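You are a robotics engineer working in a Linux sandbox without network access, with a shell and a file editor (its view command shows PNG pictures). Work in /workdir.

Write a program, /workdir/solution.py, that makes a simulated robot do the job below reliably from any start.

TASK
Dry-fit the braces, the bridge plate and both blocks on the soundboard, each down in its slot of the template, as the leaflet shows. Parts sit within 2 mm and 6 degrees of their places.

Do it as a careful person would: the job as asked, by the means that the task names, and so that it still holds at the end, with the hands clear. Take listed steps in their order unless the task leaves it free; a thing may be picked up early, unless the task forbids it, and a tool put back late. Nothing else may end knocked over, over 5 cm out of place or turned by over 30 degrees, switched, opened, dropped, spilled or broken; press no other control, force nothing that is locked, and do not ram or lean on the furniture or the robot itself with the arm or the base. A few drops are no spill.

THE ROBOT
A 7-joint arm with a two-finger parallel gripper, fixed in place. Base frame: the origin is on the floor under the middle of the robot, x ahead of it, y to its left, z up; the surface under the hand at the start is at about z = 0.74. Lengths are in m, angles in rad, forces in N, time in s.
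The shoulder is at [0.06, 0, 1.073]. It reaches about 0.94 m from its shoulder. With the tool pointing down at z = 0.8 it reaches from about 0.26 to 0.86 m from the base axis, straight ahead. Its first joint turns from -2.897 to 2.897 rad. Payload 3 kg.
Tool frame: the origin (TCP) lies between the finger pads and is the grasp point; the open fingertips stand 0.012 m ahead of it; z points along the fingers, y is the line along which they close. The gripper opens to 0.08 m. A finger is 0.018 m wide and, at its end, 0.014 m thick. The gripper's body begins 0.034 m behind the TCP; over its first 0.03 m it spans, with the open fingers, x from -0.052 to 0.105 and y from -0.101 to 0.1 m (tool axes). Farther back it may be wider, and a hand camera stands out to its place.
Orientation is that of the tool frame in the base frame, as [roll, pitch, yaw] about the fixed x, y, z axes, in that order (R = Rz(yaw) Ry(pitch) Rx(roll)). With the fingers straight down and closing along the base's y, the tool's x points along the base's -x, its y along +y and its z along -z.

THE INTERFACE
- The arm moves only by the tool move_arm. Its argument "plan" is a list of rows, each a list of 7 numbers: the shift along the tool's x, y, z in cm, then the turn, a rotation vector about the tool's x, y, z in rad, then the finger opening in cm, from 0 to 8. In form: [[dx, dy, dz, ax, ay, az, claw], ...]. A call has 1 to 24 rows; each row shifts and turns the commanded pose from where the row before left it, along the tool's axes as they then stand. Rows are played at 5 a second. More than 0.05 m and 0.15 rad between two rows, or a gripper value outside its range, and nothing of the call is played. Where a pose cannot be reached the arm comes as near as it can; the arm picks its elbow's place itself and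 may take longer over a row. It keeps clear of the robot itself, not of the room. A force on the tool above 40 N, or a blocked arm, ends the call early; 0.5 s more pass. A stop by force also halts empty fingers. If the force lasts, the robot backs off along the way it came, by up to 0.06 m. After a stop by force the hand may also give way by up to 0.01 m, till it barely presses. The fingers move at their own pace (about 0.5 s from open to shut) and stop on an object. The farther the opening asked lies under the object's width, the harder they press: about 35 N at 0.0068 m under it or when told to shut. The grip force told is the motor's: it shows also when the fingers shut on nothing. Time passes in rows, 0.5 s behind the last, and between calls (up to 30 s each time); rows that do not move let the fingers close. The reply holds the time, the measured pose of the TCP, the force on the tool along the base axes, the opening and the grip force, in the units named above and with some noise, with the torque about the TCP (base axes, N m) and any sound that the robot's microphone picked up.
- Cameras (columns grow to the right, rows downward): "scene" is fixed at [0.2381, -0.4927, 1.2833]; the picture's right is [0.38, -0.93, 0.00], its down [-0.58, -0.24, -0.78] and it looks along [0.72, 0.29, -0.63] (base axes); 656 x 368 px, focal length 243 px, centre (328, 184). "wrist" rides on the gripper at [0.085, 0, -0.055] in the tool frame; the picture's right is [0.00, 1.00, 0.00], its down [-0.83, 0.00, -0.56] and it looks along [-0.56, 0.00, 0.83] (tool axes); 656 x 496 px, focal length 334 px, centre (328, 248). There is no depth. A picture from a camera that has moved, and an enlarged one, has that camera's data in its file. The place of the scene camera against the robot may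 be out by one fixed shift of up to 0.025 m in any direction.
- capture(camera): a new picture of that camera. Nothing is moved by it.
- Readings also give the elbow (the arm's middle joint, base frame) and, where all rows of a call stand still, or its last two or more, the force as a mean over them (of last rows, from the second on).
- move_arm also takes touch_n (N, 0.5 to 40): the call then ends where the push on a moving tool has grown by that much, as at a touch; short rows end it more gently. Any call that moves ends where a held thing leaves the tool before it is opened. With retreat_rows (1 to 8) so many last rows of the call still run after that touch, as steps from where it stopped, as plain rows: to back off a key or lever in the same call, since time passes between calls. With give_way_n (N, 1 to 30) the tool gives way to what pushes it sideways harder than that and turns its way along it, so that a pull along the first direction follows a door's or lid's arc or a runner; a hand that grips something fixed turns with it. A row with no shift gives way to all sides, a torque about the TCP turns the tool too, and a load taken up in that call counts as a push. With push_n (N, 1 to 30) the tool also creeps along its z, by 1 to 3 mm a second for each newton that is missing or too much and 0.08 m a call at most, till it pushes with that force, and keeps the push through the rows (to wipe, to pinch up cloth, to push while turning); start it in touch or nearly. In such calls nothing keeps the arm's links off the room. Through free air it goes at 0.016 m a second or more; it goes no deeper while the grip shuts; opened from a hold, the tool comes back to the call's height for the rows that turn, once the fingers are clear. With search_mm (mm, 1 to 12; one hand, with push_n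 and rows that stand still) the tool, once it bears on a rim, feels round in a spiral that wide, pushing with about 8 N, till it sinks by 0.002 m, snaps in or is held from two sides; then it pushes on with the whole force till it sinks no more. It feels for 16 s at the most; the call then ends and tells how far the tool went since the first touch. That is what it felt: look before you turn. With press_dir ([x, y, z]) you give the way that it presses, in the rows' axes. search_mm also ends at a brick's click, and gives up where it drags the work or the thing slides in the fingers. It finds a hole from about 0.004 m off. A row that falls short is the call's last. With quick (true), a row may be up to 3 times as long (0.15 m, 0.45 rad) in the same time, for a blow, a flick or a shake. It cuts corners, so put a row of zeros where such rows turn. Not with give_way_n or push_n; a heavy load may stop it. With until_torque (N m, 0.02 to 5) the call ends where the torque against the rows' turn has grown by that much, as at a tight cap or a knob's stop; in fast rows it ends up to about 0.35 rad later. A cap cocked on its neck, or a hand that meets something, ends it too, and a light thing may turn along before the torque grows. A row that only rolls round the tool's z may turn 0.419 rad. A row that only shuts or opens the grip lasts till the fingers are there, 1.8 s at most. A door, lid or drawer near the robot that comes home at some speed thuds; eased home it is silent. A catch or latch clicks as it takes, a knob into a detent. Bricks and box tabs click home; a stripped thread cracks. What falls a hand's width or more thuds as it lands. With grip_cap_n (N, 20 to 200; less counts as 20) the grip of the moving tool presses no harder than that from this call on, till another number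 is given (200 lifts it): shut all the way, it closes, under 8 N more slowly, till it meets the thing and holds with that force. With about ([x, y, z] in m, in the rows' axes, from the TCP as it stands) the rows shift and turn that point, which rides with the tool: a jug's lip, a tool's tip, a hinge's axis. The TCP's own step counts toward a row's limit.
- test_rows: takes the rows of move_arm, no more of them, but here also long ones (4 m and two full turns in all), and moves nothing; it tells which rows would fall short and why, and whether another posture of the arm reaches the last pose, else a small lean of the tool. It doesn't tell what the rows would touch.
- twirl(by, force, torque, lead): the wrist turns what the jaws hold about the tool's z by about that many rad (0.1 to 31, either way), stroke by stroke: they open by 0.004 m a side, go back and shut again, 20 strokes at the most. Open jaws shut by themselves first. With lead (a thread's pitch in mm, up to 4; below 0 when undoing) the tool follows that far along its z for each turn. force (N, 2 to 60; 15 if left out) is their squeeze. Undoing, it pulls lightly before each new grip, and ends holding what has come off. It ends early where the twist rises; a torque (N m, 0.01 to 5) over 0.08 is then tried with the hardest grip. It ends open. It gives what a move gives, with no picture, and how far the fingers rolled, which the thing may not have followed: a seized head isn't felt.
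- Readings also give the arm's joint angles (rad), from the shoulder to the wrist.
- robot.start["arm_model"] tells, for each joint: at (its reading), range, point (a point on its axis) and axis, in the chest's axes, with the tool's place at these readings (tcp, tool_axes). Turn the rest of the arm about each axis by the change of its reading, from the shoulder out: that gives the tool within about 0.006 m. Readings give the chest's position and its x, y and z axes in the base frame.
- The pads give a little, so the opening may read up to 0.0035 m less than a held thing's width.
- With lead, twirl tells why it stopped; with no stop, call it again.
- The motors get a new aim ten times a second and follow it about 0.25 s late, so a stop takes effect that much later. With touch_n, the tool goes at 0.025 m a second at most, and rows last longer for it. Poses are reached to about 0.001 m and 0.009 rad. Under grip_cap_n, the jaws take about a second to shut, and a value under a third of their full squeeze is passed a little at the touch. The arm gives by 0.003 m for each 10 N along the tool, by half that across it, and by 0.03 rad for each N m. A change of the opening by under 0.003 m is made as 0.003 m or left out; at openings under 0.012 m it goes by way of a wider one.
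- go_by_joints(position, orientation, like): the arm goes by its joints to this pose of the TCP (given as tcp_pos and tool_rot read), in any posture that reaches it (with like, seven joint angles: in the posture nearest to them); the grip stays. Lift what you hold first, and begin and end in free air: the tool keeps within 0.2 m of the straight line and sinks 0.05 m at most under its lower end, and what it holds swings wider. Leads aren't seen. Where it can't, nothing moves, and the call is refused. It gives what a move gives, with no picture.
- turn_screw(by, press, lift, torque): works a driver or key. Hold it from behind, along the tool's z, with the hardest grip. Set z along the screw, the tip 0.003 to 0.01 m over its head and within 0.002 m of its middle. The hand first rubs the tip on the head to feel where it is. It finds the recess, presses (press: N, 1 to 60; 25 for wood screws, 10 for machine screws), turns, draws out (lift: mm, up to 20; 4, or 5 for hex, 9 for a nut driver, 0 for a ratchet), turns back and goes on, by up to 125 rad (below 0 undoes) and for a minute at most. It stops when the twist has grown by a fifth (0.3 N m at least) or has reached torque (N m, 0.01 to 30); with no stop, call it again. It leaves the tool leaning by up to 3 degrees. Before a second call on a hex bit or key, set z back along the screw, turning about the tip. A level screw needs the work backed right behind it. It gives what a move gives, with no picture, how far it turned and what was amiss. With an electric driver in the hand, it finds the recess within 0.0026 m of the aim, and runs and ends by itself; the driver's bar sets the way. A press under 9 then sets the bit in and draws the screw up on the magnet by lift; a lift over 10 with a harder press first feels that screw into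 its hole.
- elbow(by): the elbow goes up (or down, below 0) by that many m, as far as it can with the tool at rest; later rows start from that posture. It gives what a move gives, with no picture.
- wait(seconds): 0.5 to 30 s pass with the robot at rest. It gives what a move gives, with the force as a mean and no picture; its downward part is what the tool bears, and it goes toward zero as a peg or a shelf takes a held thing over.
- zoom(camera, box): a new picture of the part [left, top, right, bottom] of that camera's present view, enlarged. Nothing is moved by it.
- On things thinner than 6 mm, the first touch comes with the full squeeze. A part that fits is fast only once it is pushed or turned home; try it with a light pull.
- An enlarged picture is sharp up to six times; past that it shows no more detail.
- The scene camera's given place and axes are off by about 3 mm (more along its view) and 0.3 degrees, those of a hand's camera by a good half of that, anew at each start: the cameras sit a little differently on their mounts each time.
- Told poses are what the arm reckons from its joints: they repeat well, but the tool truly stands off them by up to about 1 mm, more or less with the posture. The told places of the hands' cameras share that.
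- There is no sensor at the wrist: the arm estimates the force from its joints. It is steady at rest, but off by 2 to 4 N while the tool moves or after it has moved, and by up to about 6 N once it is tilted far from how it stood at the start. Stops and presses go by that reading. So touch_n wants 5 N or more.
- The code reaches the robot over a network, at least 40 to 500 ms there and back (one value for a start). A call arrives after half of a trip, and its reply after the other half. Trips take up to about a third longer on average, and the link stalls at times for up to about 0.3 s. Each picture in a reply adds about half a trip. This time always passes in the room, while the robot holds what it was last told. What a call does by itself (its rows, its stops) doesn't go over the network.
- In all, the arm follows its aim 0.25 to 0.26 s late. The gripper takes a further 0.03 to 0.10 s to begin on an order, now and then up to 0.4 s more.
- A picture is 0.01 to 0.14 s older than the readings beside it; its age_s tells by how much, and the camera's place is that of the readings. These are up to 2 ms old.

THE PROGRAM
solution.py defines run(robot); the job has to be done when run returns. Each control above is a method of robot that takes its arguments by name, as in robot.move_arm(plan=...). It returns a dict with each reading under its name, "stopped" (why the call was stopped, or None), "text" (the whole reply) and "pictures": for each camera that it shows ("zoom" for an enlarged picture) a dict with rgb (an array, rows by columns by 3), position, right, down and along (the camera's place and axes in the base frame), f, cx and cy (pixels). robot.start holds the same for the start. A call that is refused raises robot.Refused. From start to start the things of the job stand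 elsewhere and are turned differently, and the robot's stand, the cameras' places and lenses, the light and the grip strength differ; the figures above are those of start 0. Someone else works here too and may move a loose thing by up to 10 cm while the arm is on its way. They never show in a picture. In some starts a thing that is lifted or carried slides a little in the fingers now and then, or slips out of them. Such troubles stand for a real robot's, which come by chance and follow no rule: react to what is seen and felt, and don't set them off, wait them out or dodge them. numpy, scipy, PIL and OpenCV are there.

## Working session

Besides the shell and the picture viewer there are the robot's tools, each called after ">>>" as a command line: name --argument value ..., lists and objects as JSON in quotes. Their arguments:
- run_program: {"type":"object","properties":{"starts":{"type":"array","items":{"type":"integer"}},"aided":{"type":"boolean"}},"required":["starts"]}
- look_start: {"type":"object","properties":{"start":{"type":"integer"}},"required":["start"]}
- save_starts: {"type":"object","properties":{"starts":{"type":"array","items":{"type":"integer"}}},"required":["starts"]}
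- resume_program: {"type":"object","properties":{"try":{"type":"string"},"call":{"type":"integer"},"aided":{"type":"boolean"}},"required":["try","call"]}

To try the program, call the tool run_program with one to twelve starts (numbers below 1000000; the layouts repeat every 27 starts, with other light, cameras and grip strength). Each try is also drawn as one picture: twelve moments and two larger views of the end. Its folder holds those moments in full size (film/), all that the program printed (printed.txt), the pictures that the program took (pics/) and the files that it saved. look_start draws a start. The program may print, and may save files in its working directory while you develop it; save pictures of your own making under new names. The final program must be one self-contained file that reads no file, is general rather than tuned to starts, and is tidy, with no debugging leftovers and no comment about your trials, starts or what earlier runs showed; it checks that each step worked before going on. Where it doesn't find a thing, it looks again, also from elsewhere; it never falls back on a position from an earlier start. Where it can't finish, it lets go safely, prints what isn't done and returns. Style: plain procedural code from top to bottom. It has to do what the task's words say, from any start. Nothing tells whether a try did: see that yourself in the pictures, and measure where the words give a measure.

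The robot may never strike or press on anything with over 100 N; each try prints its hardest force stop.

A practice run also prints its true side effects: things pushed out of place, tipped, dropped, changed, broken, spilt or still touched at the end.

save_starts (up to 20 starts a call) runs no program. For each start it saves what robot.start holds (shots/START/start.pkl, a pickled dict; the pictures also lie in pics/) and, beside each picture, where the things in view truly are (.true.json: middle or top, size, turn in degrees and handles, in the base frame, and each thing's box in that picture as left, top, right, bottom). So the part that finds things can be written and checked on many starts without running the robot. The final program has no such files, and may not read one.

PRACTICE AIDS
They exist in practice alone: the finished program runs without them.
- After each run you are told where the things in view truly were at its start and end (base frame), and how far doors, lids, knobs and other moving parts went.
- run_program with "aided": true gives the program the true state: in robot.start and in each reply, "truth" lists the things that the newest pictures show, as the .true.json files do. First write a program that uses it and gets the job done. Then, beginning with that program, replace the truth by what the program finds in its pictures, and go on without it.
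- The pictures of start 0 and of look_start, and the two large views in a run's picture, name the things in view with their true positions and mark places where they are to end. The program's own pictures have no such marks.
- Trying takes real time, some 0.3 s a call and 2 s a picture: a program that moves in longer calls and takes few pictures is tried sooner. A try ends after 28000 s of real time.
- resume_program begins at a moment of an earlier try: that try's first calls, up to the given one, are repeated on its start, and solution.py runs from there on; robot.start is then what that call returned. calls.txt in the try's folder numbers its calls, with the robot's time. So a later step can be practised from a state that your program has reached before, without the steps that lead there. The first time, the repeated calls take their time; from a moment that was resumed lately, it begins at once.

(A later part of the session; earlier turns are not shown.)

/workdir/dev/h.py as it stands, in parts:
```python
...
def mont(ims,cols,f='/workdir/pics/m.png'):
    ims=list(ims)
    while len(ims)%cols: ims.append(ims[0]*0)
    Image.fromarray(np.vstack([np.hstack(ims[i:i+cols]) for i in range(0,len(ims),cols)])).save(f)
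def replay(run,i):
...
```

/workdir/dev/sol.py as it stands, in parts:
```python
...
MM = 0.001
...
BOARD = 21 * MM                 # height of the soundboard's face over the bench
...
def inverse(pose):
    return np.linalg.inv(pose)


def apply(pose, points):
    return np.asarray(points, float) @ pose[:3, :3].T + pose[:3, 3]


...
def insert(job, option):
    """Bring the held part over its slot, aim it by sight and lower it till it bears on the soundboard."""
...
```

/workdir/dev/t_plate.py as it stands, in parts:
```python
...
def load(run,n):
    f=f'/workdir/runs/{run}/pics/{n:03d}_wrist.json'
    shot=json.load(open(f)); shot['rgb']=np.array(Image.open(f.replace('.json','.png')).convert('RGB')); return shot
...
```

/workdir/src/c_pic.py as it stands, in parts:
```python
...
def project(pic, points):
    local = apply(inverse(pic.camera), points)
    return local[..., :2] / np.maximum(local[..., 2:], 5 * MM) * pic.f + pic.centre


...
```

```bash
cd /workdir && cat src/h_hand.py src/i_job.py; cat dev/x_debug.py dev/h.py dev/build.py dev/lg.sh; ls dev runs tries 2>/dev/null | head -100
```

```text
# ---------------------------------------------------------------- picking and placing

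def holding(job, width):
    return -5 * MM < job.opening - width < 3 * MM


def pick(job, option):
    """Go down from above a part, grip it and lift it."""
    part, stance = option.part, option.stance
    if move(job, [raised(stance, 20 * MM)], 10 * MM, touch_n=8):
        move(job, [stance], 2 * MM, touch_n=8)
    if job.tool[2, 3] > stance[2] + 3 * MM:
        move(job, [raised(job.stance, HOVER)])
        return False
    set_claw(job, 0)
    if not option.fits and option.width / 2 < job.opening < option.opening - 4 * MM:
        option.width = job.opening
    if not holding(job, option.width):
        set_claw(job, min(0.08, max(option.opening, job.opening + 6 * MM)))
        move(job, [raised(job.stance, HOVER)])
        return False
    job.held, job.grip = part, inverse(job.tool) @ option.rest
    if part.kind == "bridge plate" and job.riser is None:
        job.riser = part.pose
    return move(job, [raised(stance, 25 * MM)], 8 * MM) and holding(job, option.width)


def locate_held(job, pic):
    """Measure how the part lies in the fingers. Tells whether it was found."""
    part, nothing = job.held, np.zeros_like(pic.free)
    pose, _, agree = fit_part(pic, part.kind, job.tool @ job.grip, nothing, SLID, np.array([3, 2, 1, 1]) * MM)
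    debug("free", inverse(job.tool @ job.grip) @ pose, agree)
    for spread, reaches in ((IN_HAND, [3, 2, 1, 1]), (SLID, [20, 12, 8, 4, 2, 1, 1])):
        pose, _, agree = fit_part(pic, part.kind, job.tool @ job.grip, nothing, spread, np.array(reaches) * MM)
        if agree > 0.7 and ("block" in part.kind or end_signs(pic, part.kind, pose, nothing).min() >= 0):
            debug("held", inverse(job.tool @ job.grip) @ pose, agree)
            job.grip = inverse(job.tool) @ pose
            return True
    debug("held not found", inverse(job.tool @ job.grip) @ pose, agree)
    return False


def seen_board(job, pic):
    """The board's pose as this picture shows it."""
    bodies = [apply(job.tool @ job.grip, corners(p.kind)) if p is job.held else body(p) for p in job.parts]
    hidden = cover(pic, bodies, 1)
    board, count = fit_template(pic, job.board, hidden, [MM] * 3 + [0.002] * 3, [2.5 * MM, 1.5 * MM, MM])
    debug("board", inverse(job.board) @ board, count)
    return board


def let_go(job, width):
    """Open the fingers a little and rise straight up."""
    set_claw(job, min(0.08, width + 6 * MM))
    job.held = None
    move(job, [raised(job.stance, 45 * MM)], 10 * MM)


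def insert(job, option):
    """Bring the held part over its slot, aim it by sight and lower it till it bears on the soundboard."""
    part, in_board = option.part, inverse(job.board) @ option.goal
    plate = part.kind == "bridge plate"
    for _ in range(4):
        above = raised(stance_of(option.goal @ inverse(job.grip)), 19 * MM)
        if not (travel(job, above) and holding(job, option.width)):
            return False
        pic = snap(job)
        locate_held(job, pic)
        goal = seen_board(job, pic) @ in_board
        stance = stance_of(goal @ inverse(job.grip))
        if np.linalg.norm(raised(stance, 19 * MM)[:3] - above[:3]) > 5 * MM:
            continue
        move(job, [raised(stance, 16 * MM)], 1.5 * MM)
        move(job, [raised(stance, -4 * MM)], MM, touch_n=8)
        short = job.tool[2, 3] - stance[2]
        debug("down", inverse(goal) @ job.tool @ job.grip, short / MM)
        if short < (5 if plate else 1.8) * MM:
            move(job, [raised(job.stance, 0.6 * MM)])
            part.pose = option.goal
            let_go(job, option.width)
            return True
    return False


def park(job, option):
    """Set the held part down on a free place of the bench."""
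    part, place = option.part, plan_parking(job, option)
    if place is None:
        return False
    stance = stance_of(place @ inverse(job.grip))
    if not (travel(job, raised(stance, 15 * MM)) and holding(job, option.width)):
        return False
    move(job, [raised(stance, -8 * MM)], MM, touch_n=6)
    move(job, [raised(job.stance, 0.5 * MM)])
    part.pose = place
    let_go(job, option.width)
    return True


def sits_in_slot(job, pic, part, goal):
    """Whether the picture shows the part down in its slot."""
    board = seen_board(job, pic)
    goal = board @ inverse(job.board) @ goal
    hidden = cover(pic, [body(p) for p in job.parts if p is not part], 1)
    pose, share, agree = fit_part(pic, part.kind, goal, hidden, SEATED, [3 * MM, 2 * MM, MM, MM])
    off = np.linalg.norm(apply(pose, corners(part.kind)) - apply(goal, corners(part.kind)), axis=1).max()
    debug("seated", inverse(goal) @ pose, off / MM, share, agree)
    return True


# ---------------------------------------------------------------- the job

def candidates(job, kind):
    """The loose parts that are, or may be, of a kind."""
    return [p for p in job.parts if p.slot is None and p.kind in (kind, kind.replace("lower ", "").replace("upper ", ""))]


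def all_known(job):
    found = [p.kind[-11:] for p in job.parts]
    wanted = [slot[0][-11:] for slot in SLOTS]
    return all(found.count(kind) >= wanted.count(kind) for kind in wanted)


def survey(job):
    """Look over the bench, from one place after another, till every part is known."""
    for x, y, distance, yaw, tilt in SURVEY:
        if all_known(job):
            break
        point = apply(job.board, (x * MM, y * MM, -BOARD))
        update_parts(job, look_at(job, point, distance * MM, heading(job.board) + yaw * DEG, tilt * DEG))


def read_notch(job, part):
    """Look at a cross brace from the side to tell which of the two it is and where its notch lies."""
    across = wrap(2 * heading(part.pose) + np.pi - 90 * DEG) / 2 + 45 * DEG
    for yaw, tilt in ((across, 35), (across, 48), (across + np.pi, 40)):
        pic = look_at(job, part.pose[:3, 3], 0.22, yaw, tilt * DEG)
        update_parts(job, pic)
        for other in candidates(job, "cross brace"):
            sight = apply(inverse(other.pose), pic.camera[:3, 3])
            found = notch_side(pic, other) if other.seen is pic and abs(sight[1]) > 0.4 * sight[2] else None
            if found:
                other.kind, other.pose = found[0], other.pose @ frame(turn=(0, 0, np.pi * (found[1] < 0)))
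        if part.kind != "cross brace" or part not in job.parts:
            return


def first_grasp(job, options, waiting):
    """The best of these grasps or, if parts are in its way, the first grasp that clears them away."""
    tried = []
    for option in sorted(options, key=lambda o: o.cost + 14 * len(o.blockers)):
        if not option.blockers:
            return option
        if len(waiting) < 2 and option.blockers not in tried and not any(p.slot or p in waiting for p in option.blockers):
            tried.append(option.blockers)
            grasps = [first_grasp(job, pick_options(job, p), waiting + [option.part]) for p in option.blockers]
            if all(grasps):
                return min(grasps, key=lambda o: o.cost)
    return None


def next_move(job, slot, parts):
    """The grasp to make next: one that takes a part to the slot, or else one that makes this possible."""
    options = [option for part in parts for option in pick_options(job, part)]
    plan_fitting(job, options, slot)
    return first_grasp(job, options, [])


def fill(job, slot):
    """Put the right part into a slot. Tells whether it sits there."""
    option = None
    for _ in range(12):
        if not all_known(job):
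            survey(job)
        for part in candidates(job, "cross brace")[:1] * ("cross" in slot[0]):
            read_notch(job, part)
        option = next_move(job, slot, [p for p in candidates(job, slot[0]) if p.kind == slot[0]])
        if option is None:
            debug("no plan")
            return False
        debug("plan", option.part.kind, option.hold, option.cost, option.goal is not None)
        job.claw = float(option.opening)
        above = raised(option.stance, HOVER)
        if not travel(job, above):
            debug("travel failed")
            continue
        pic = snap(job)
        update_parts(job, pic)
        part = option.part
        if part.seen is not pic:
            debug("not confirmed")
            job.parts = [p for p in job.parts if p is not part]
            continue
        option = next_move(job, slot, [part] if part.kind == slot[0] else candidates(job, slot[0]))
        if option is None or option.part is not part or np.linalg.norm(raised(option.stance, HOVER) - above) > 0.1:
            debug("replanned")
            continue
        job.claw = float(option.opening)
        if not pick(job, option):
            debug("pick failed", job.opening)
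            return False
        if option.goal is None:
            if not park(job, option):
                return False
        elif insert(job, option):
            part.slot = slot
            set_claw(job, 0.07)
            return sits_in_slot(job, snap(job), part, option.goal)
        else:
            return False
    return False


def run(robot):
    job = new_job(robot)
    if not (find_board(job) and calibrate(job)):
        print("Nothing is fitted: the template was not found.")
        return
    for slot in SLOTS:
        debug("slot", slot)
        if not fill(job, slot):
            debug("FAILED")
            snap(job)
            if job.held:
                part, job.held = job.held, None
                set_claw(job, min(0.08, job.opening + 8 * MM))
                move(job, [raised(job.stance, 60 * MM)])
                job.parts = [p for p in job.parts if p is not part]
                set_claw(job, 0.08)
                snap(job)
                break
    if not job.held:
        look_at(job, job.board[:3, 3], 0.3, heading(job.board), 0.2)


def debug(*items):
    out = []
    for it in items:
        if isinstance(it, np.ndarray) and it.shape == (4, 4):
            out.append("[%s | %s]" % (" ".join("%.1f" % v for v in it[:3, 3] * 1000), " ".join("%.1f" % v for v in Rotation.from_matrix(it[:3, :3]).as_rotvec() / DEG)))
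        elif isinstance(it, float):
            out.append("%.2f" % it)
        else:
            out.append(str(it))
    _out(" ".join(out))


import pickle, copy, time
_snap, _log, _calls, _file = snap, [], [0], []
def _out(text):
    if _file:
        _file[0].write(text + "\n"); _file[0].flush()
    else:
        print(text)
def snap(job):
    pic = _snap(job)
    _log.append(dict(call=_calls[0], told=pic.told, tool=job.tool, opening=job.opening, mount=job.mount, white=job.white, board=job.board, riser=job.riser, grip=job.grip,
                     parts=[{**{k: v for k, v in vars(p).items() if k != "seen"}, "held": p is job.held} for p in job.parts]))
    pickle.dump(_log, open("log.pkl", "wb"))
    _out("  pic %d" % (len(_log) - 1))
    return pic


class _Proxy:
    def __init__(self, robot):
        self._robot = robot
    def __getattr__(self, name):
        what = getattr(self._robot, name)
        if name in ("start", "Refused"):
            return what
        def call(**kw):
            r = what(**kw)
            _calls[0] += 1
            if name != "capture":
                extra = {k: v for k, v in kw.items() if k != "plan"}
                _out("    #%d t=%.1f %s %d %s -> %s op=%.1f g=%.0f F=%s %s %s" % (_calls[0], r["t"], name[:4], len(kw.get("plan", [])), extra or "", np.round(np.array(r["tcp_pos"]) * 1000, 1), r["opening"] * 1000, r["grip_force"], np.round(r["force"], 0), "STOP " + r["stopped"] if r["stopped"] else "",
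                     " ".join("SOUND " + l for l in r["text"].splitlines() if "sound" in l.lower() or "heard" in l.lower())))
            return r
        return call

_run = run
def run(robot):
    _file.append(open("log.txt", "w"))
    t = time.process_time()
    _run(_Proxy(robot))
    _out("cpu %.0f s" % (time.process_time() - t))
from sol import *
import pickle,time,json,glob
from PIL import Image
np.set_printoptions(precision=1,suppress=True,linewidth=200)
def truth(s):
    T=[]
    for f in glob.glob(f'/workdir/shots/{s%27}/pics/*.true.json')+glob.glob(f'/workdir/runs/01[12]_start{s%27}/pics/*.true.json'):
        for t in json.load(open(f))['things']:
            m=np.array(t['centre'])
            if not any(np.linalg.norm(m-u[1])<0.005 for u in T): T.append((t['name'],m,t['yaw']))
    return T
def draw(pic,parts,k=1):
    im=cv2.resize(np.clip(pic.rgb,0,255).astype(np.uint8),None,fx=k,fy=k,interpolation=cv2.INTER_CUBIC)
    for p in parts:
        uv=project(pic,body(p))*k-0.5; h=cv2.convexHull(np.int32(np.clip(uv,-3000,3000)*8))
        cv2.polylines(im,[h],True,(0,255,255),1,cv2.LINE_AA,3)
        cv2.putText(im,p.kind[:6],tuple(np.int32(np.clip(uv.mean(0),-99,3000)+(8,-8))),0,0.35,(255,0,255),1)
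    return im
def mont(ims,cols,f='/workdir/pics/m.png'):
    ims=list(ims)
    while len(ims)%cols: ims.append(ims[0]*0)
    Image.fromarray(np.vstack([np.hstack(ims[i:i+cols]) for i in range(0,len(ims),cols)])).save(f)
def replay(run,i):
    run=glob.glob(f'/workdir/runs/{run}')[0]
    L=pickle.load(open(run+'/log.pkl','rb'))[i]
    for f in sorted(glob.glob(run+'/pics/*_wrist.json'))[1:][i:]:
        shot=json.load(open(f))
        if np.linalg.norm(np.array(shot['position'])-L['told'][:3,3])<1.5e-4: break
    shot['rgb']=np.array(Image.open(f.replace('.json','.png')).convert('RGB'))
    job=SimpleNamespace(**L); job.parts=[Part(**{k:v for k,v in p.items() if k!='held'}) for p in L['parts']]
    job.held=next((p for p,q in zip(job.parts,L['parts']) if q['held']),None); job.shoulder=np.array([0.06,0,1.073])
    return job,develop(job,shot)
import glob,sys
src=''.join(open(f).read() for f in sorted(glob.glob('/workdir/src/[a-y]_*.py')))
open('/workdir/dev/sol.py','w').write(src+open('/workdir/dev/x_debug.py').read())
if len(sys.argv)>1:
    extra=''.join(open(f).read() for f in sys.argv[1:] if f!='-')
    open('/workdir/solution.py','w').write(src+extra)
print(len(src.splitlines()),'lines')
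#!/bin/bash
# compact log: one line per slot
grep -v '^    #' runs/$1/log.txt | grep -v '^board' | sed 's/^  pic /p/' | tr '\n' ' ' | sed 's/slot (/\n(/g' | sed 's/-0\.0/0/g; s/\b0\.0\b/0/g' | cut -c1-${2:-420}; echo
dev:
ba.py
build.py
fing.py
h.py
layouts.pkl
lg.sh
lib0.py
mont.py
shapefit.py
sol.py
t1.py
t2.py
t_board.py
t_dbg.py
t_dbg2.py
t_lay.py
t_parts.py
t_plan.py
t_plan2.py
t_plate.py
util.py
x_collect.py
x_debug.py

runs:
002_start1
003_start0
005_start0
006_start1
007_start0
008_start6
009_start0
010_start13
010_start19
011_start9
012_start18
012_start25
012_start26
012_start4
012_start6
012_start7
013_start0
014_start0
015_start0
015_start3
015_start5
016_start0
017_start0
018_start0
019_start5
020_start13
020_start3
020_start5
021_start13
```

View /workdir/start0/pics/000_scene.png

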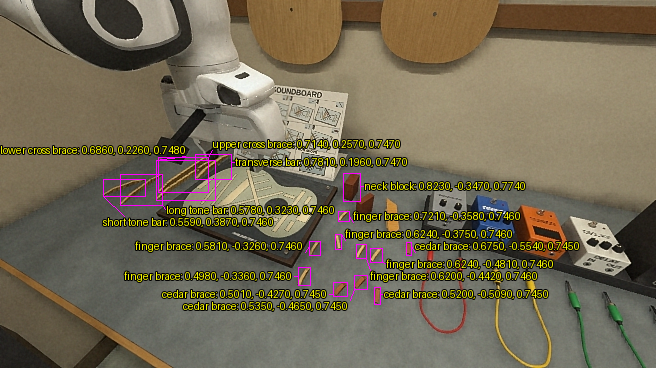

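```bash
cd /workdir && ls runs/020_start3 runs/020_start3/film; dev/lg.sh 020_start3 300; tail -5 runs/020_start3/log.txt; cat runs/020_start3/printed.txt | tail -20
```

```text
runs/020_start3:
calls.txt
film
film.png
log.pkl
log.txt
pics
printed.txt
solution.py

runs/020_start3/film:
00_0s.png
01_33s.png
02_74s.png
03_100s.png
04_133s.png
05_192s.png
06_241s.png
07_347s.png
08_433s.png
09_547s.png
10_758s.png
11_820s.png
p0 p1 p2 
('bridge plate', 0, 77, 0) p3 p4 plan bridge plate [-46.9 0 11.6 | 0 156.0 0] 36.91 False p5 plan bridge plate [0 0 11.7 | 0 180.0 0] 0.00 True p6 p7 free [0.4 0.4 0.3 | 0 0 -0.1] 1.00 held [0.5 0.3 0 | 0 0 -0.1] 0.99 down [0.3 0.3 2.8 | 0 -0.1 0.2] 2.79 p8 seated [-0.5 0 0.4 | 0 0.3 -0.2] 0.98 1.00
('lower cross brace', -30.05, 30.05, -45) p9 plan lower cross brace [-96.0 0 16.8 | 0 180.0 0] 1.69 True p10 not confirmed p11 p12 p13 plan lower cross brace [-96.0 0 16.8 | 0 180.0 0] 1.69 True p14 not confirmed p15 p16 p17 plan lower cross brace [-96.0 0 16.8 | 0 180.0 0] 1.69 True p18 p19 free [-
('upper cross brace', 30.05, 30.05, -135) plan upper cross brace [62.3 0 17.9 | 179.6 0 12.6] 2.72 True p21 not confirmed p22 p23 p24 plan upper cross brace [62.3 0 17.9 | 179.6 0 12.6] 2.72 True p25 not confirmed p26 p27 p28 plan upper cross brace [62.3 0 17.9 | 179.6 0 12.6] 2.72 True p29 p30 free
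('long tone bar', 5, 126, 13) plan long tone bar [4.4 0 16.8 | -180.0 0 0] 0.19 True p32 not confirmed p33 p34 plan long tone bar [4.4 0 16.8 | -180.0 0 0] 0.19 True p35 not confirmed p36 p37 plan long tone bar [4.4 0 16.8 | -180.0 0 0] 0.19 True p38 not confirmed p39 p40 plan long tone bar [4.4 0 1
('short tone bar', -24, 154, 13) plan short tone bar [-28.9 0 16.8 | 0 180.0 0] 1.01 True p47 not confirmed p48 p49 plan short tone bar [-28.9 0 16.8 | 0 180.0 0] 1.01 True p50 not confirmed p51 p52 plan short tone bar [-28.9 0 16.8 | 0 180.0 0] 1.01 True p53 not confirmed p54 p55 plan short tone ba
('finger brace', 107.83, 61.87, -45) plan finger brace [0 0 16.8 | 0 180.0 0] 0.41 True p80 p81 free [-4.3 1.0 3.8 | 0 5.6 -0.1] 1.00 held [0.9 1.1 0 | 0 0 -0.1] 1.00 down [0.7 -0.3 -0.6 | 0.1 -0.2 -0.2] -0.61 p82 seated [-1.5 0.1 2.0 | 0 0.2 -0.3] 2.56 0.82 1.00 
('finger brace', 79.55, 33.59, -45) plan finger brace [0 0 16.8 | -180.0 0 0] 0.24 True p83 p84 free [4.1 -0.2 3.1 | 0 -5.3 -0.1] 1.00 held [-0.5 -0.3 0 | 0 0 0] 1.00 down [-0.8 0.2 -0.6 | -0.1 0 -0.1] -0.59 p85 seated [0.3 0.1 1.2 | 0 -0.1 -0.3] 1.26 0.82 0.97 
('finger brace', 51.27, 5.3, -45) plan finger brace [-7.8 0 17.9 | 0 172.0 0] 1.73 True p86 replanned plan finger brace [-12.3 0 16.8 | 0 180.0 0] 1.31 True p87 replanned plan finger brace [-7.8 0 17.9 | 0 172.0 0] 1.73 True p88 replanned plan finger brace [-12.3 0 16.8 | 0 180.0 0] 1.31 True p89 p9
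('finger brace', -51.27, 5.3, 45) plan finger brace [15.4 0 16.8 | -180.0 0 0] 1.58 True p92 p93 free [6.5 0.1 3.6 | 0 -5.5 0.1] 1.00 held [0.1 -0.1 0 | 0 0 0] 0.89 down [-0.7 -0.7 -0.5 | 0.4 -0.1 0.4] -0.48 p94 seated [-0.1 0 1.7 | 0 -0.2 0.1] 1.78 0.86 0.96 
('finger brace', -79.55, 33.59, 45) plan finger brace [0 0 16.8 | 0 180.0 0] 0.15 True p95 p96 free [-6.5 0 6.2 | 0 4.3 0.1] 0.89 held [-5.7 0 10.6 | 0 -9.4 0.2] 0.97 p97 free [0.6 0.2 -0.6 | 0 -0.5 -0.1] 0.82 held not found [-0.5 0.2 7.3 | 0 -22.3 0] 0.51 down [0.3 0 16.9 | -0.1 -0.2 -0.1] 16.96 p9

    #348 t=816.6 move 1  -> [589.  -46.9 843.5] op=79.5 g=0 F=[ 1. -1.  1.]  
  pic 101
    #350 t=820.1 move 13  -> [662.1 -84.  970. ] op=79.5 g=0 F=[ 1. -1.  2.]  
  pic 102
cpu 111 s
```

```bash
cd /workdir && python3 - <<'E'
import sys; sys.path.insert(0,'dev')
from h import *
ims=[]
for run,i in (('020_start3',102),('020_start5',-1),('020_start13',-1),('020_start3',96)):
    if i<0: i=len(pickle.load(open(glob.glob('runs/'+run)[0]+'/log.pkl','rb')))-1
    job,pic=replay(run,i); ims.append(np.clip(pic.rgb,0,255).astype(np.uint8))
mont(ims,2)
E
```

```text
(no output)
```

View /workdir/pics/m.png

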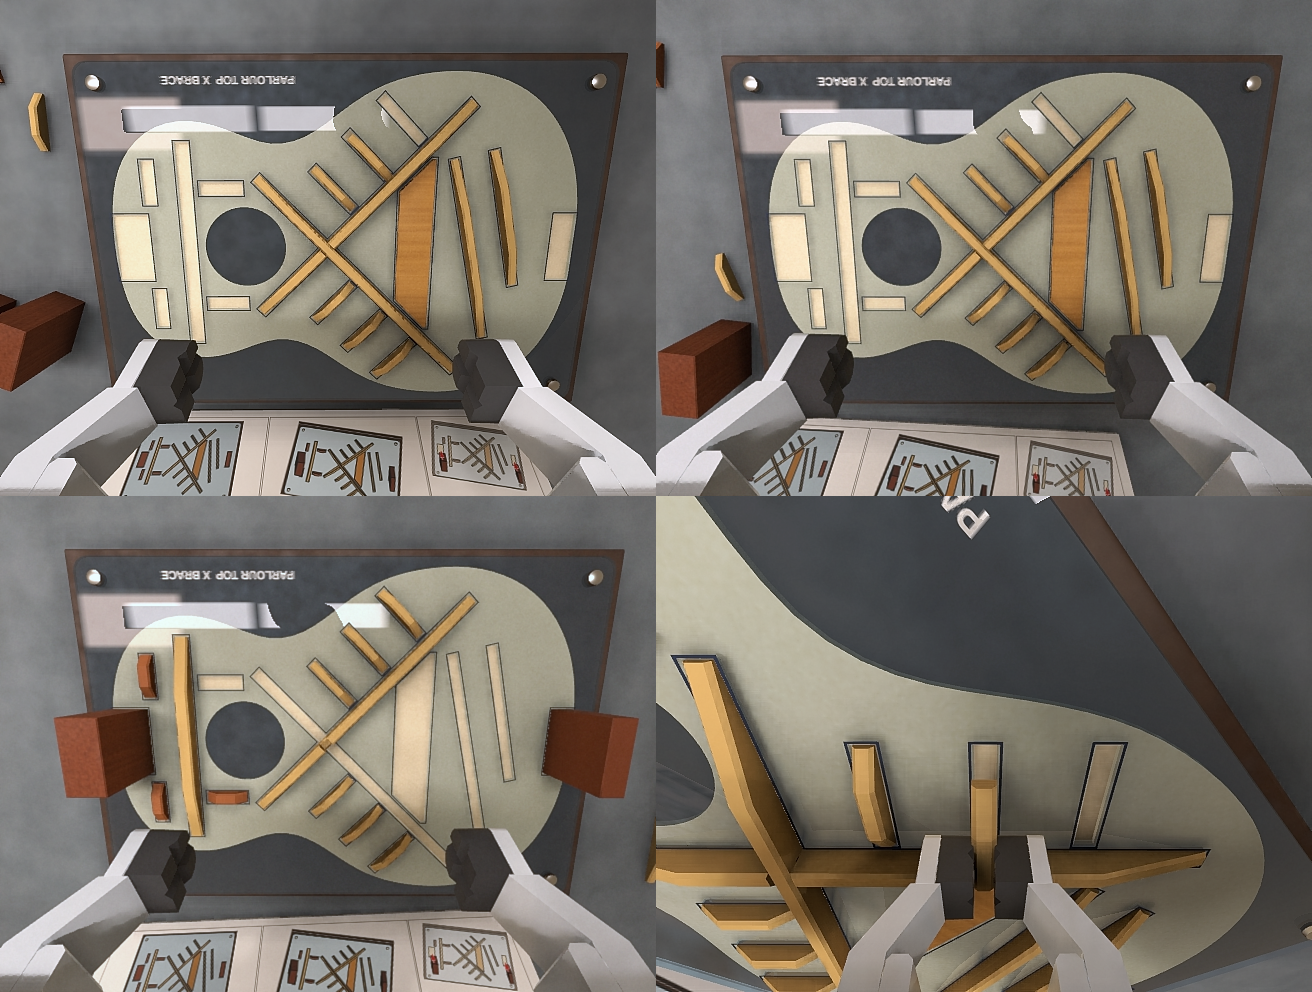

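```bash
cd /workdir && python3 - <<'E'
import sys; sys.path.insert(0,'dev')
from h import *
c=[]
for run in ('020_start3','020_start5','019_start5','018_start0','017_start0'):
    try: L=pickle.load(open('runs/'+run+'/log.pkl','rb'))
    except Exception as e: print(run,e); continue
    for i,l in enumerate(L):
        if l.get('riser') is None: continue
        cam=l['told']; p=apply(inverse(cam),l['riser'][:3,3])
        if p[2]>0 and abs(p[0]/p[2])<0.8 and abs(p[1]/p[2])<0.6: c.append((p[2],run,i))
c.sort(); print(c[:12])
ims=[]
for d,run,i in c[:6]:
    job,pic=replay(run,i); im=np.clip(pic.rgb,0,255).astype(np.uint8)
    uv=project(pic,job.riser[:3,3]).astype(int); 
    x0=np.clip(uv[0]-110,0,656-220); y0=np.clip(uv[1]-110,0,496-220)
    ims.append(cv2.resize(im[y0:y0+220,x0:x0+220],None,fx=2,fy=2,interpolation=cv2.INTER_CUBIC))
mont(ims,3)
E
grep -l "plate rest" shots/*/pics/*.true.json runs/*/pics/*.true.json 2>/dev/null | head -3; ls runs/021_start13/pics | head -30
```

```text
019_start5 [Errno 2] No such file or directory: 'runs/019_start5/log.pkl'
018_start0 [Errno 2] No such file or directory: 'runs/018_start0/log.pkl'
017_start0 [Errno 2] No such file or directory: 'runs/017_start0/log.pkl'
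[(np.float64(0.19679877112965521), '020_start3', 89), (np.float64(0.19745549310763963), '020_start3', 87), (np.float64(0.19935701763311536), '020_start3', 88), (np.float64(0.19968573701375983), '020_start3', 86), (np.float64(0.20082404745921217), '020_start5', 73), (np.float64(0.2112198246903466), '020_start3', 92), (np.float64(0.2173386943434375), '020_start3', 80), (np.float64(0.3530964027413799), '020_start5', 46), (np.float64(0.3530976113948291), '020_start5', 65), (np.float64(0.35320587224898004), '020_start5', 55), (np.float64(0.3534492550714905), '020_start5', 49), (np.float64(0.35351519621786254), '020_start5', 85)]
048_wrist.json
048_wrist.png
050_wrist.json
050_wrist.png
053_wrist.json
053_wrist.png
055_wrist.json
055_wrist.png
```

View /workdir/pics/m.png

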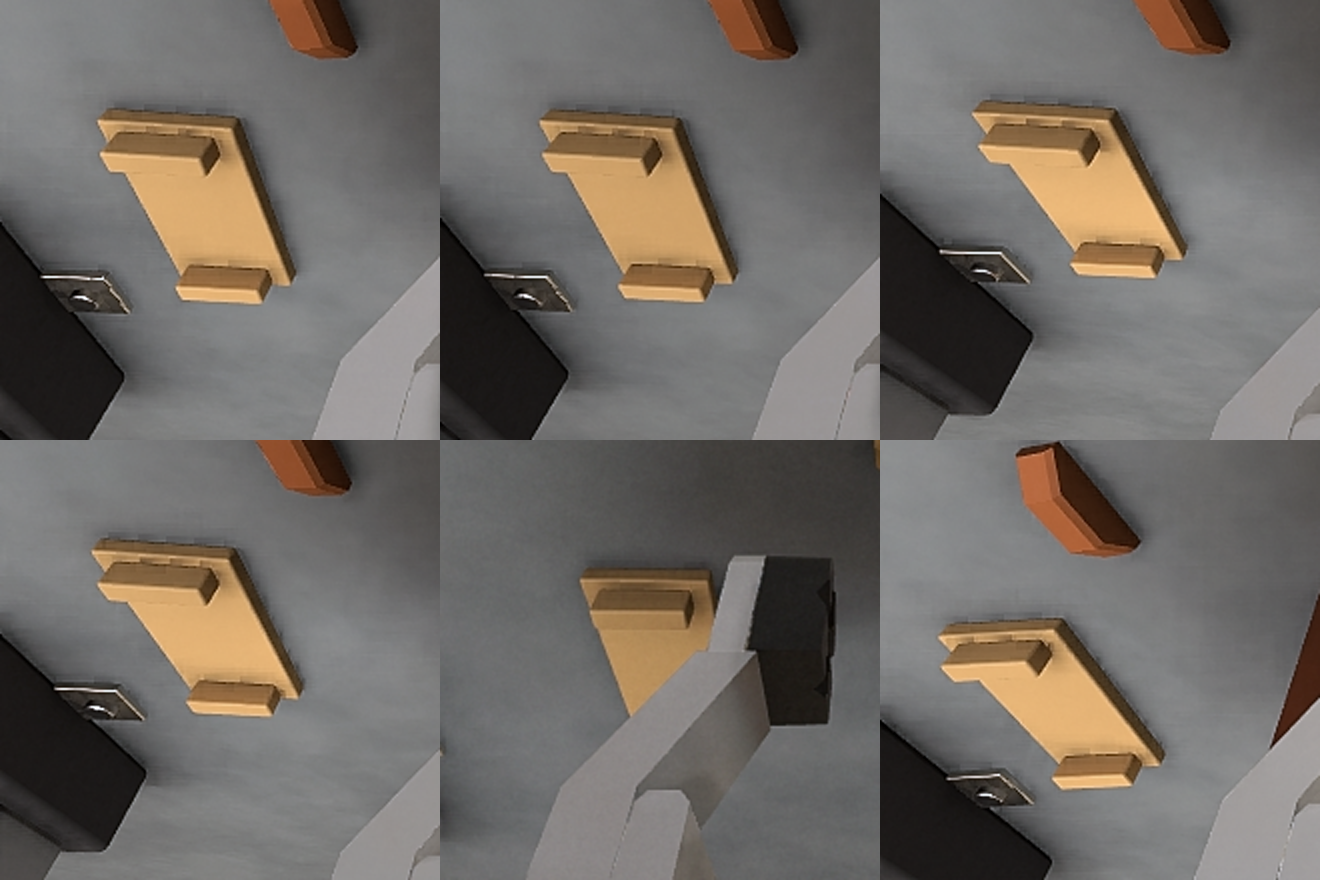

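```bash
cd /workdir && python3 - <<'E'
import sys; sys.path.insert(0,'dev')
from h import *
job,pic=replay('020_start3',89)
uv=project(pic,job.riser[:3,3]).astype(int); x0=np.clip(uv[0]-110,0,656-220); y0=np.clip(uv[1]-110,0,496-220)
def back(px,py,z):
    p=np.array([x0+px/2,y0+py/2]); ray=pic.camera[:3,:3]@np.r_[(p-pic.centre)/pic.f,1]
    eye=pic.camera[:3,3]; zz=job.board[2,3]-BOARD+z*MM
    return apply(inverse(job.riser),eye+ray*(zz-eye[2])/ray[2])/MM
for n,px,py,z in [('base tl',98,122,4),('base tr',232,131,4),('base br',286,285,4),('base tr foot',243,121,0),('base br foot',296,274,0),('post1 l',102,153,13),('post1 r',202,159,13),('post1 l2',106,170,13),('post1 r2',207,176,13),('post2 l',177,287,13),('post2 r',260,291,13),('post2 l2',182,300,13),('post2 r2',264,304,13),('post1 foot r',213,139,4),('post2 foot r',268,271,4)]:
    print(n,back(px,py,z))
E
```

```text
base tl [-38.5 -18.5  -9. ]
base tr [-38.3  17.   -9. ]
base br [40.8 15.5 -9. ]
base tr foot [-37.9  17.9 -13. ]
base br foot [ 40.8  17.1 -13. ]
post1 l [-37.5 -11.9   0. ]
post1 r [-37.5  13.7   0. ]
post1 l2 [-30.3 -13.4   0. ]
post1 r2 [-30.3  13.    0. ]
post2 l [ 28.2 -11.8   0. ]
post2 r [28.1 14.   0. ]
post2 l2 [ 36.2 -12.5   0. ]
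post2 r2 [36.1 13.4  0. ]
post1 foot r [-34.4  10.9  -9. ]
post2 foot r [32.5 11.3 -9. ]
```

```bash
cd /workdir && cat dev/t_plan.py; cat dev/t_parts.py; python3 - <<'E'
import sys; sys.path.insert(0,'dev')
from h import *
L=pickle.load(open('dev/layouts.pkl','rb'))
print(type(L), len(L))
k=list(L)[0] if isinstance(L,dict) else 0
print(L[k])
E
```

```text
from h import *
L=pickle.load(open('layouts.pkl','rb'))
for s,(board,P) in L.items():
    if s in (1,2,21,23,7,11) or not any(k=='bridge plate' for k,p in P): continue
    job=SimpleNamespace(board=board,parts=[Part(k,p) for k,p in P],held=None,riser=None,shoulder=np.array([0.06,0,1.073]))
    out=[]; t=time.time()
    for _ in range(4):
        o=next_move(job,SLOTS[0],candidates(job,'bridge plate'))
        if o is None: out.append('NONE'); break
        st=stance_of(o.hold)
        out.append(f"{o.part.kind[:6]} s={o.hold[0,3]*1000:.0f} yaw={o.stance[3]/DEG:.0f} lean={o.stance[4]/DEG:.0f} c={o.cost:.1f} {'fit' if o.goal is not None else 'park'}")
        if o.goal is not None: break
        pl=plan_parking(job,o)
        if pl is None: out.append('NOPARK'); break
        if o.part.kind=='bridge plate': job.riser=o.part.pose
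        o.part.pose=pl; out[-1]+=f" {pl[:2,3]*1000}"
    print(s,round(time.time()-t,1),' | '.join(out))
from h import *
import sys
ims=[]
for f in sorted(glob.glob('../runs/01[12]_start*/survey.pkl')):
    s=int(f.split('start')[1].split('/')[0]); d=pickle.load(open(f,'rb')); T=truth(s)
    for i,v in enumerate(d['views']):
        job=SimpleNamespace(white=d['white'],mount=d['mount'],board=d['board'],tool=v['tool'],opening=v['opening'],parts=[],riser=None,held=None)
        pic=develop(job,v['shot']); t=time.time(); find_new_parts(job,pic); t=time.time()-t
        out=[];errs=[]
        for p in job.parts:
            n,m,a=min(T,key=lambda u:np.linalg.norm(u[1][:2]-p.pose[:2,3])); e=np.linalg.norm(m[:2]-p.pose[:2,3])*1000
            if e<30 and not n.endswith(p.kind) or e>3.5 and e<30: out.append((p.kind,n,"%.1f"%e))
            elif e<30: errs.append(e)
        print(s,i,len(job.parts),'%.1fs'%t,'err %.1f'%np.mean(errs),out)
        if i==3: keep=job.parts
        if i==4:
            job.parts=list(keep); update_parts(job,pic); print('   upd',len(job.parts),[notch_side(pic,p) for p in sorted(job.parts,key=lambda p:p.pose[1,3]) if p.kind=='cross brace'])
        if i==0: keep0=job.parts
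        if i in(1,2):
            job.parts=list(keep0); update_parts(job,pic); print('   upd',len(job.parts),'kept',sum(any(p is q for q in keep0) for p in job.parts),'of',len(keep0))
        if (s,i) in eval(sys.argv[1]): ims.append(draw(pic,job.parts))
mont(ims,2)
<class 'dict'> 27
(array([[ 1. , -0. ,  0. ,  0.7],
       [ 0. ,  1. ,  0. , -0.1],
       [ 0. ,  0. ,  1. ,  0.8],
       [ 0. ,  0. ,  0. ,  1. ]]), [('lower cross brace', array([[ 1. ,  0. ,  0. ,  0.7],
       [-0. ,  1. ,  0. ,  0.2],
       [ 0. ,  0. ,  1. ,  0.7],
       [ 0. ,  0. ,  0. ,  1. ]])), ('upper cross brace', array([[1. , 0. , 0. , 0.7],
       [0. , 1. , 0. , 0.3],
       [0. , 0. , 1. , 0.7],
       [0. , 0. , 0. , 1. ]])), ('transverse bar', array([[ 1. , -0. ,  0. ,  0.8],
       [ 0. ,  1. ,  0. ,  0.2],
       [ 0. ,  0. ,  1. ,  0.7],
       [ 0. ,  0. ,  0. ,  1. ]])), ('long tone bar', array([[ 1. , -0.1,  0. ,  0.6],
       [ 0.1,  1. ,  0. ,  0.3],
       [ 0. ,  0. ,  1. ,  0.7],
       [ 0. ,  0. ,  0. ,  1. ]])), ('short tone bar', array([[ 0.9,  0.4,  0. ,  0.6],
       [-0.4,  0.9,  0. ,  0.4],
       [ 0. ,  0. ,  1. ,  0.7],
       [ 0. ,  0. ,  0. ,  1. ]])), ('finger brace', array([[ 1. ,  0.1,  0. ,  0.6],
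       [-0.1,  1. ,  0. , -0.3],
       [ 0. ,  0. ,  1. ,  0.7],
       [ 0. ,  0. ,  0. ,  1. ]])), ('finger brace', array([[ 1. ,  0.3,  0. ,  0.7],
       [-0.3,  1. ,  0. , -0.4],
       [ 0. ,  0. ,  1. ,  0.7],
       [ 0. ,  0. ,  0. ,  1. ]])), ('finger brace', array([[ 1. ,  0.1,  0. ,  0.5],
       [-0.1,  1. ,  0. , -0.3],
       [ 0. ,  0. ,  1. ,  0.7],
       [ 0. ,  0. ,  0. ,  1. ]])), ('finger brace', array([[ 0.9, -0.5,  0. ,  0.6],
       [ 0.5,  0.9,  0. , -0.4],
       [ 0. ,  0. ,  1. ,  0.7],
       [ 0. ,  0. ,  0. ,  1. ]])), ('finger brace', array([[ 1. ,  0.3,  0. ,  0.6],
       [-0.3,  1. ,  0. , -0.5],
       [ 0. ,  0. ,  1. ,  0.7],
       [ 0. ,  0. ,  0. ,  1. ]])), ('finger brace', array([[ 1. ,  0.2,  0. ,  0.6],
       [-0.2,  1. ,  0. , -0.4],
       [ 0. ,  0. ,  1. ,  0.7],
       [ 0. ,  0. ,  0. ,  1. ]])), ('cedar brace', array([[ 0.9,  0.4,  0. ,  0.5],
       [-0.4,  0.9,  0. , -0.4],
       [ 0. ,  0. ,  1. ,  0.7],
       [ 0. ,  0. ,  0. ,  1. ]])), ('cedar brace', array([[ 0.9,  0.4,  0. ,  0.5],
       [-0.4,  0.9,  0. , -0.5],
       [ 0. ,  0. ,  1. ,  0.7],
       [ 0. ,  0. ,  0. ,  1. ]])), ('cedar brace', array([[ 1. , -0.1,  0. ,  0.5],
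       [ 0.1,  1. ,  0. , -0.5],
       [ 0. ,  0. ,  1. ,  0.7],
       [ 0. ,  0. ,  0. ,  1. ]])), ('cedar brace', array([[ 1. , -0.2,  0. ,  0.7],
       [ 0.2,  1. ,  0. , -0.6],
       [ 0. ,  0. ,  1. ,  0.7],
       [ 0. ,  0. ,  0. ,  1. ]])), ('neck block', array([[ 1. ,  0.1,  0. ,  0.8],
       [-0.1,  1. ,  0. , -0.3],
       [ 0. ,  0. ,  1. ,  0.7],
       [ 0. ,  0. ,  0. ,  1. ]])), ('bridge plate', array([[ 1. , -0.2,  0. ,  0.8],
       [ 0.2,  1. ,  0. , -0.5],
       [-0. , -0. ,  1. ,  0.8],
       [ 0. ,  0. ,  0. ,  1. ]])), ('tail block', array([[ 0.9,  0.4,  0. ,  0.8],
       [-0.4,  0.9,  0. , -0.4],
       [-0. , -0. ,  1. ,  0.7],
       [ 0. ,  0. ,  0. ,  1. ]]))])
```

```bash
cd /workdir && python3 - <<'E'
import sys; sys.path.insert(0,'dev')
from h import *
import os
fs=sorted(glob.glob('runs/021_start13/pics/*.png'))
ims=[np.array(Image.open(f).convert('RGB')) for f in fs[:4]]
mont(ims,2)
E
```

```text
(no output)
```

View /workdir/pics/m.png

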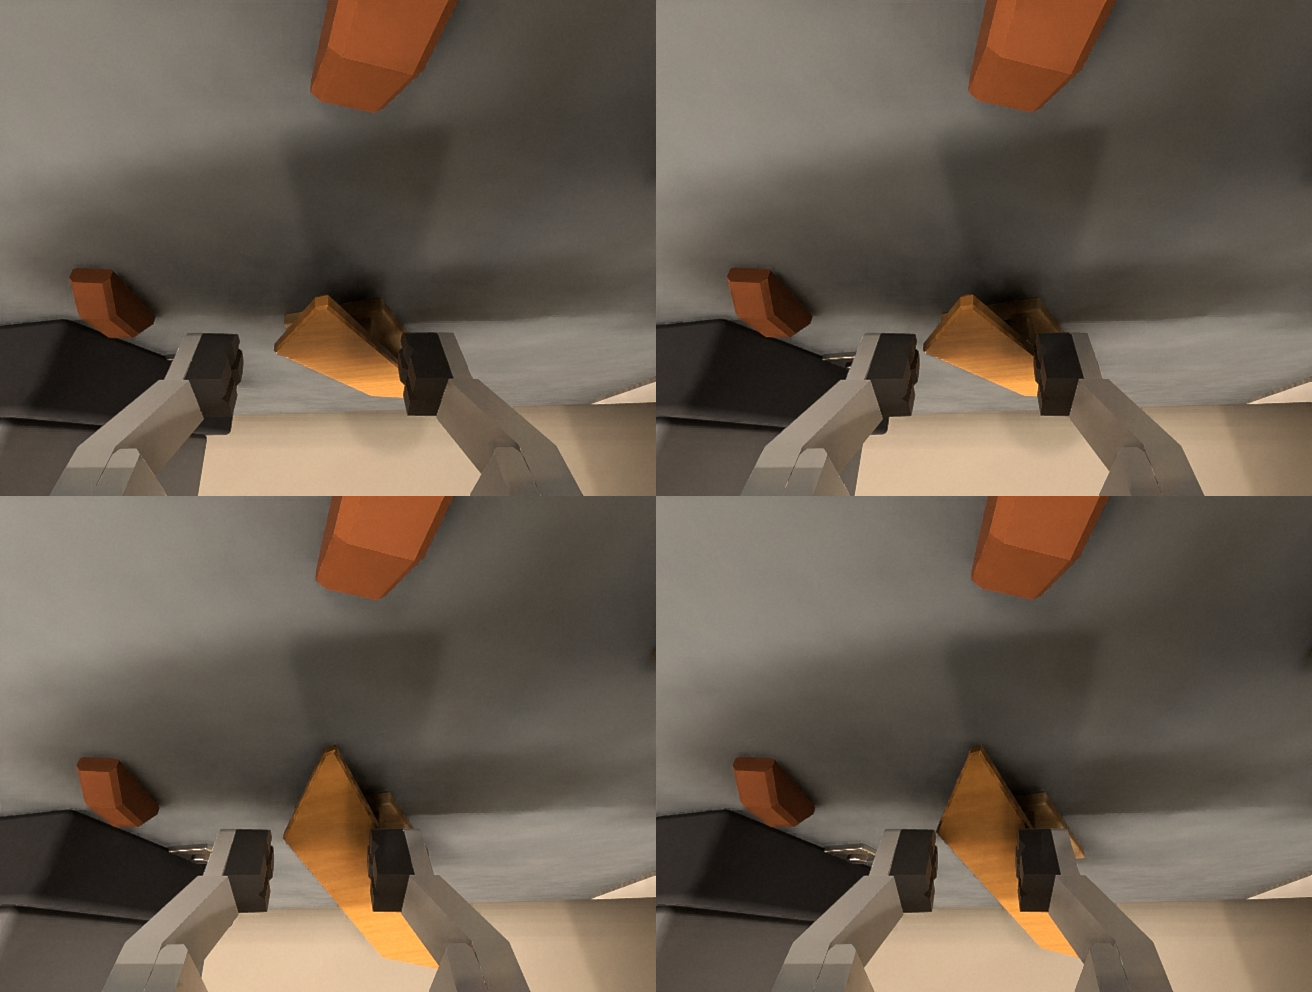

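```bash
cd /workdir && f=$(ls shots/0/pics/*scene.true.json | head -1); python3 -c "
import json,sys
d=json.load(open('$f')); print(d.keys())
for t in d['things'][:30]: print(t)
" | cut -c1-260; ls runs/020_start3/pics | head -5; grep -n "STOP" runs/020*/log.txt | grep -v touch | head; grep -B6 -A3 "40 N" runs/020_start3/log.txt | head -40
```

```text
dict_keys(['time_s', 'things'])
{'name': 'lower cross brace', 'centre': [0.686, 0.226, 0.748], 'size': [0.255, 0.008, 0.015], 'yaw': -2.0, 'tilt': 0, 'foot_top_z': [0.74, 0.755], 'box': [156, 160, 215, 200]}
{'name': 'upper cross brace', 'centre': [0.714, 0.257, 0.747], 'size': [0.255, 0.008, 0.015], 'yaw': 0.0, 'tilt': 0, 'foot_top_z': [0.74, 0.755], 'box': [158, 157, 208, 192]}
{'name': 'transverse bar', 'centre': [0.781, 0.196, 0.747], 'size': [0.18, 0.011, 0.015], 'yaw': 1.0, 'tilt': 0, 'foot_top_z': [0.74, 0.755], 'box': [195, 154, 231, 179]}
{'name': 'long tone bar', 'centre': [0.578, 0.323, 0.746], 'size': [0.165, 0.007, 0.013], 'yaw': 7.0, 'tilt': 0, 'foot_top_z': [0.74, 0.753], 'box': [120, 174, 162, 205]}
{'name': 'short tone bar', 'centre': [0.559, 0.387, 0.746], 'size': [0.12, 0.007, 0.013], 'yaw': -23.0, 'tilt': 0, 'foot_top_z': [0.74, 0.753], 'box': [103, 179, 145, 196]}
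{'name': 'finger brace', 'centre': [0.581, -0.326, 0.746], 'size': [0.048, 0.007, 0.012], 'yaw': -5.0, 'tilt': 0, 'foot_top_z': [0.74, 0.752], 'box': [309, 241, 320, 255]}
{'name': 'finger brace', 'centre': [0.721, -0.358, 0.746], 'size': [0.048, 0.007, 0.012], 'yaw': -16.0, 'tilt': 0, 'foot_top_z': [0.74, 0.752], 'box': [338, 211, 349, 221]}
{'name': 'finger brace', 'centre': [0.498, -0.336, 0.746], 'size': [0.048, 0.007, 0.012], 'yaw': -3.0, 'tilt': 0, 'foot_top_z': [0.74, 0.752], 'box': [298, 267, 310, 285]}
{'name': 'finger brace', 'centre': [0.624, -0.375, 0.746], 'size': [0.048, 0.007, 0.012], 'yaw': 30.0, 'tilt': 0, 'foot_top_z': [0.74, 0.752], 'box': [335, 234, 341, 249]}
{'name': 'finger brace', 'centre': [0.624, -0.481, 0.746], 'size': [0.048, 0.007, 0.012], 'yaw': -17.0, 'tilt': 0, 'foot_top_z': [0.74, 0.752], 'box': [370, 248, 382, 262]}
{'name': 'finger brace', 'centre': [0.62, -0.442, 0.746], 'size': [0.048, 0.007, 0.012], 'yaw': -11.0, 'tilt': 0, 'foot_top_z': [0.74, 0.752], 'box': [356, 244, 366, 258]}
{'name': 'cedar brace', 'centre': [0.501, -0.427, 0.745], 'size': [0.036, 0.01, 0.011], 'yaw': -21.0, 'tilt': 0, 'foot_top_z': [0.74, 0.751], 'box': [333, 282, 347, 296]}
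{'name': 'cedar brace', 'centre': [0.535, -0.465, 0.745], 'size': [0.036, 0.01, 0.011], 'yaw': -22.0, 'tilt': 0, 'foot_top_z': [0.74, 0.751], 'box': [354, 275, 367, 289]}
{'name': 'cedar brace', 'centre': [0.52, -0.509, 0.745], 'size': [0.036, 0.01, 0.011], 'yaw': 7.0, 'tilt': 0, 'foot_top_z': [0.74, 0.751], 'box': [374, 287, 380, 304]}
{'name': 'cedar brace', 'centre': [0.675, -0.554, 0.745], 'size': [0.036, 0.01, 0.011], 'yaw': 10.0, 'tilt': 0, 'foot_top_z': [0.74, 0.751], 'box': [406, 242, 411, 255]}
{'name': 'neck block', 'centre': [0.823, -0.347, 0.774], 'size': [0.03, 0.058, 0.068], 'yaw': -93.0, 'tilt': 0, 'foot_top_z': [0.74, 0.808], 'box': [343, 173, 360, 201]}
000_scene.json
000_scene.png
000_wrist.json
000_wrist.png
009_wrist.json
runs/020_start5/log.txt:345:    #260 t=672.2 move 1  -> [744.9 -50.9 776.3] op=13.2 g=0 F=[ 0. -3. -2.] STOP stopped in row 1: the force on the tool passed its limit at 40 N (the readings are from after the stop); the commanded pose is now the measured one 
```

```bash
cd /workdir && sed -n 325,350p runs/020_start5/log.txt | cut -c1-220; grep -h "touch_n" runs/020_start5/log.txt | grep STOP | head -3
```

```text
  pic 72
board [-0.3 0.4 -0.2 | -0.1 0.1 -0.0] 148
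seated [0.2 0.1 0.8 | -0.0 0.3 -0.3] 0.98 0.89 0.95
slot ('finger brace', 79.55, 33.59, -45)
plan finger brace [0.0 0.0 16.8 | 0.0 180.0 0.0] 0.26 True
    #249 t=649.2 move 22  -> [ 662.3 -395.2  812.3] op=15.2 g=0 F=[ 0. -1.  0.]  
  pic 73
    #251 t=653.8 move 4 {'touch_n': 8} -> [ 663.7 -393.7  776.5] op=15.2 g=0 F=[-0. -2. -0.]  
    #252 t=656.5 move 10 {'touch_n': 8} -> [ 663.8 -393.8  756.8] op=15.2 g=0 F=[ 1. -2.  0.]  
    #253 t=657.6 move 1  -> [ 663.8 -393.9  756.8] op=6.4 g=31 F=[ 2. -2. -0.]  
    #254 t=659.1 move 4  -> [ 663.3 -393.8  780.8] op=6.4 g=31 F=[ 0. -2. -2.]  
    #255 t=663.5 move 14  -> [744.6 -51.9 796.4] op=6.4 g=31 F=[ 1. -3. -0.]  
  pic 74
free [-1.8 0.1 1.0 | -0.0 2.0 0.1] 1.00
held [-0.3 0.1 -0.0 | -0.0 0.0 0.0] 1.00
board [-0.5 0.5 -0.0 | 0.0 -0.0 0.0] 182
    #257 t=665.1 move 3  -> [744.7 -51.8 793.9] op=6.4 g=31 F=[ 1. -3.  1.]  
    #258 t=669.8 move 20 {'touch_n': 8} -> [744.6 -51.3 777. ] op=6.4 g=31 F=[-3. -2.  5.]  
down [0.9 -0.1 -0.7 | -0.5 -0.0 -0.0] -0.67
    #259 t=670.7 move 1  -> [744.7 -51.3 777. ] op=6.4 g=31 F=[-3. -2.  5.]  
    #260 t=672.2 move 1  -> [744.9 -50.9 776.3] op=13.2 g=0 F=[ 0. -3. -2.] STOP stopped in row 1: the force on the tool passed its limit at 40 N (the readings are from after the stop); the commanded pose is now the meas
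    #261 t=674.0 move 5  -> [744.8 -51.2 820.8] op=13.2 g=0 F=[ 0. -3. -0.]  
    #262 t=675.3 move 1  -> [744.9 -51.  821.3] op=70.0 g=0 F=[-0. -2. -1.]  
  pic 75
board [-0.0 0.5 -0.1 | 0.0 -0.0 -0.0] 141
seated [-0.6 0.1 1.8 | -0.0 0.1 -0.3] 1.93 0.84 1.00
    #3 t=9.9 move 22 {'touch_n': 5} -> [664.8 -53.2 776.2] op=0.0 g=24 F=[-2. -1. -1.] STOP stopped in row 10: the force on the tool changed by as much as was asked; the commanded pose now lies on the row's line, as far along as the tool got 
    #26 t=70.8 move 23 {'touch_n': 6} -> [396.4 356.1 791.6] op=17.6 g=31 F=[-0. -2. -2.] STOP stopped in row 17: the force on the tool changed by as much as was asked; the commanded pose now lies on the row's line, as far along as the tool got 
    #40 t=103.4 move 20 {'touch_n': 8} -> [620.3  -8.1 777.3] op=28.8 g=31 F=[ 0. -2. -1.] STOP stopped in row 16: the force on the tool changed by as much as was asked; the commanded pose now lies on the row's line, as far along as the tool got 
```

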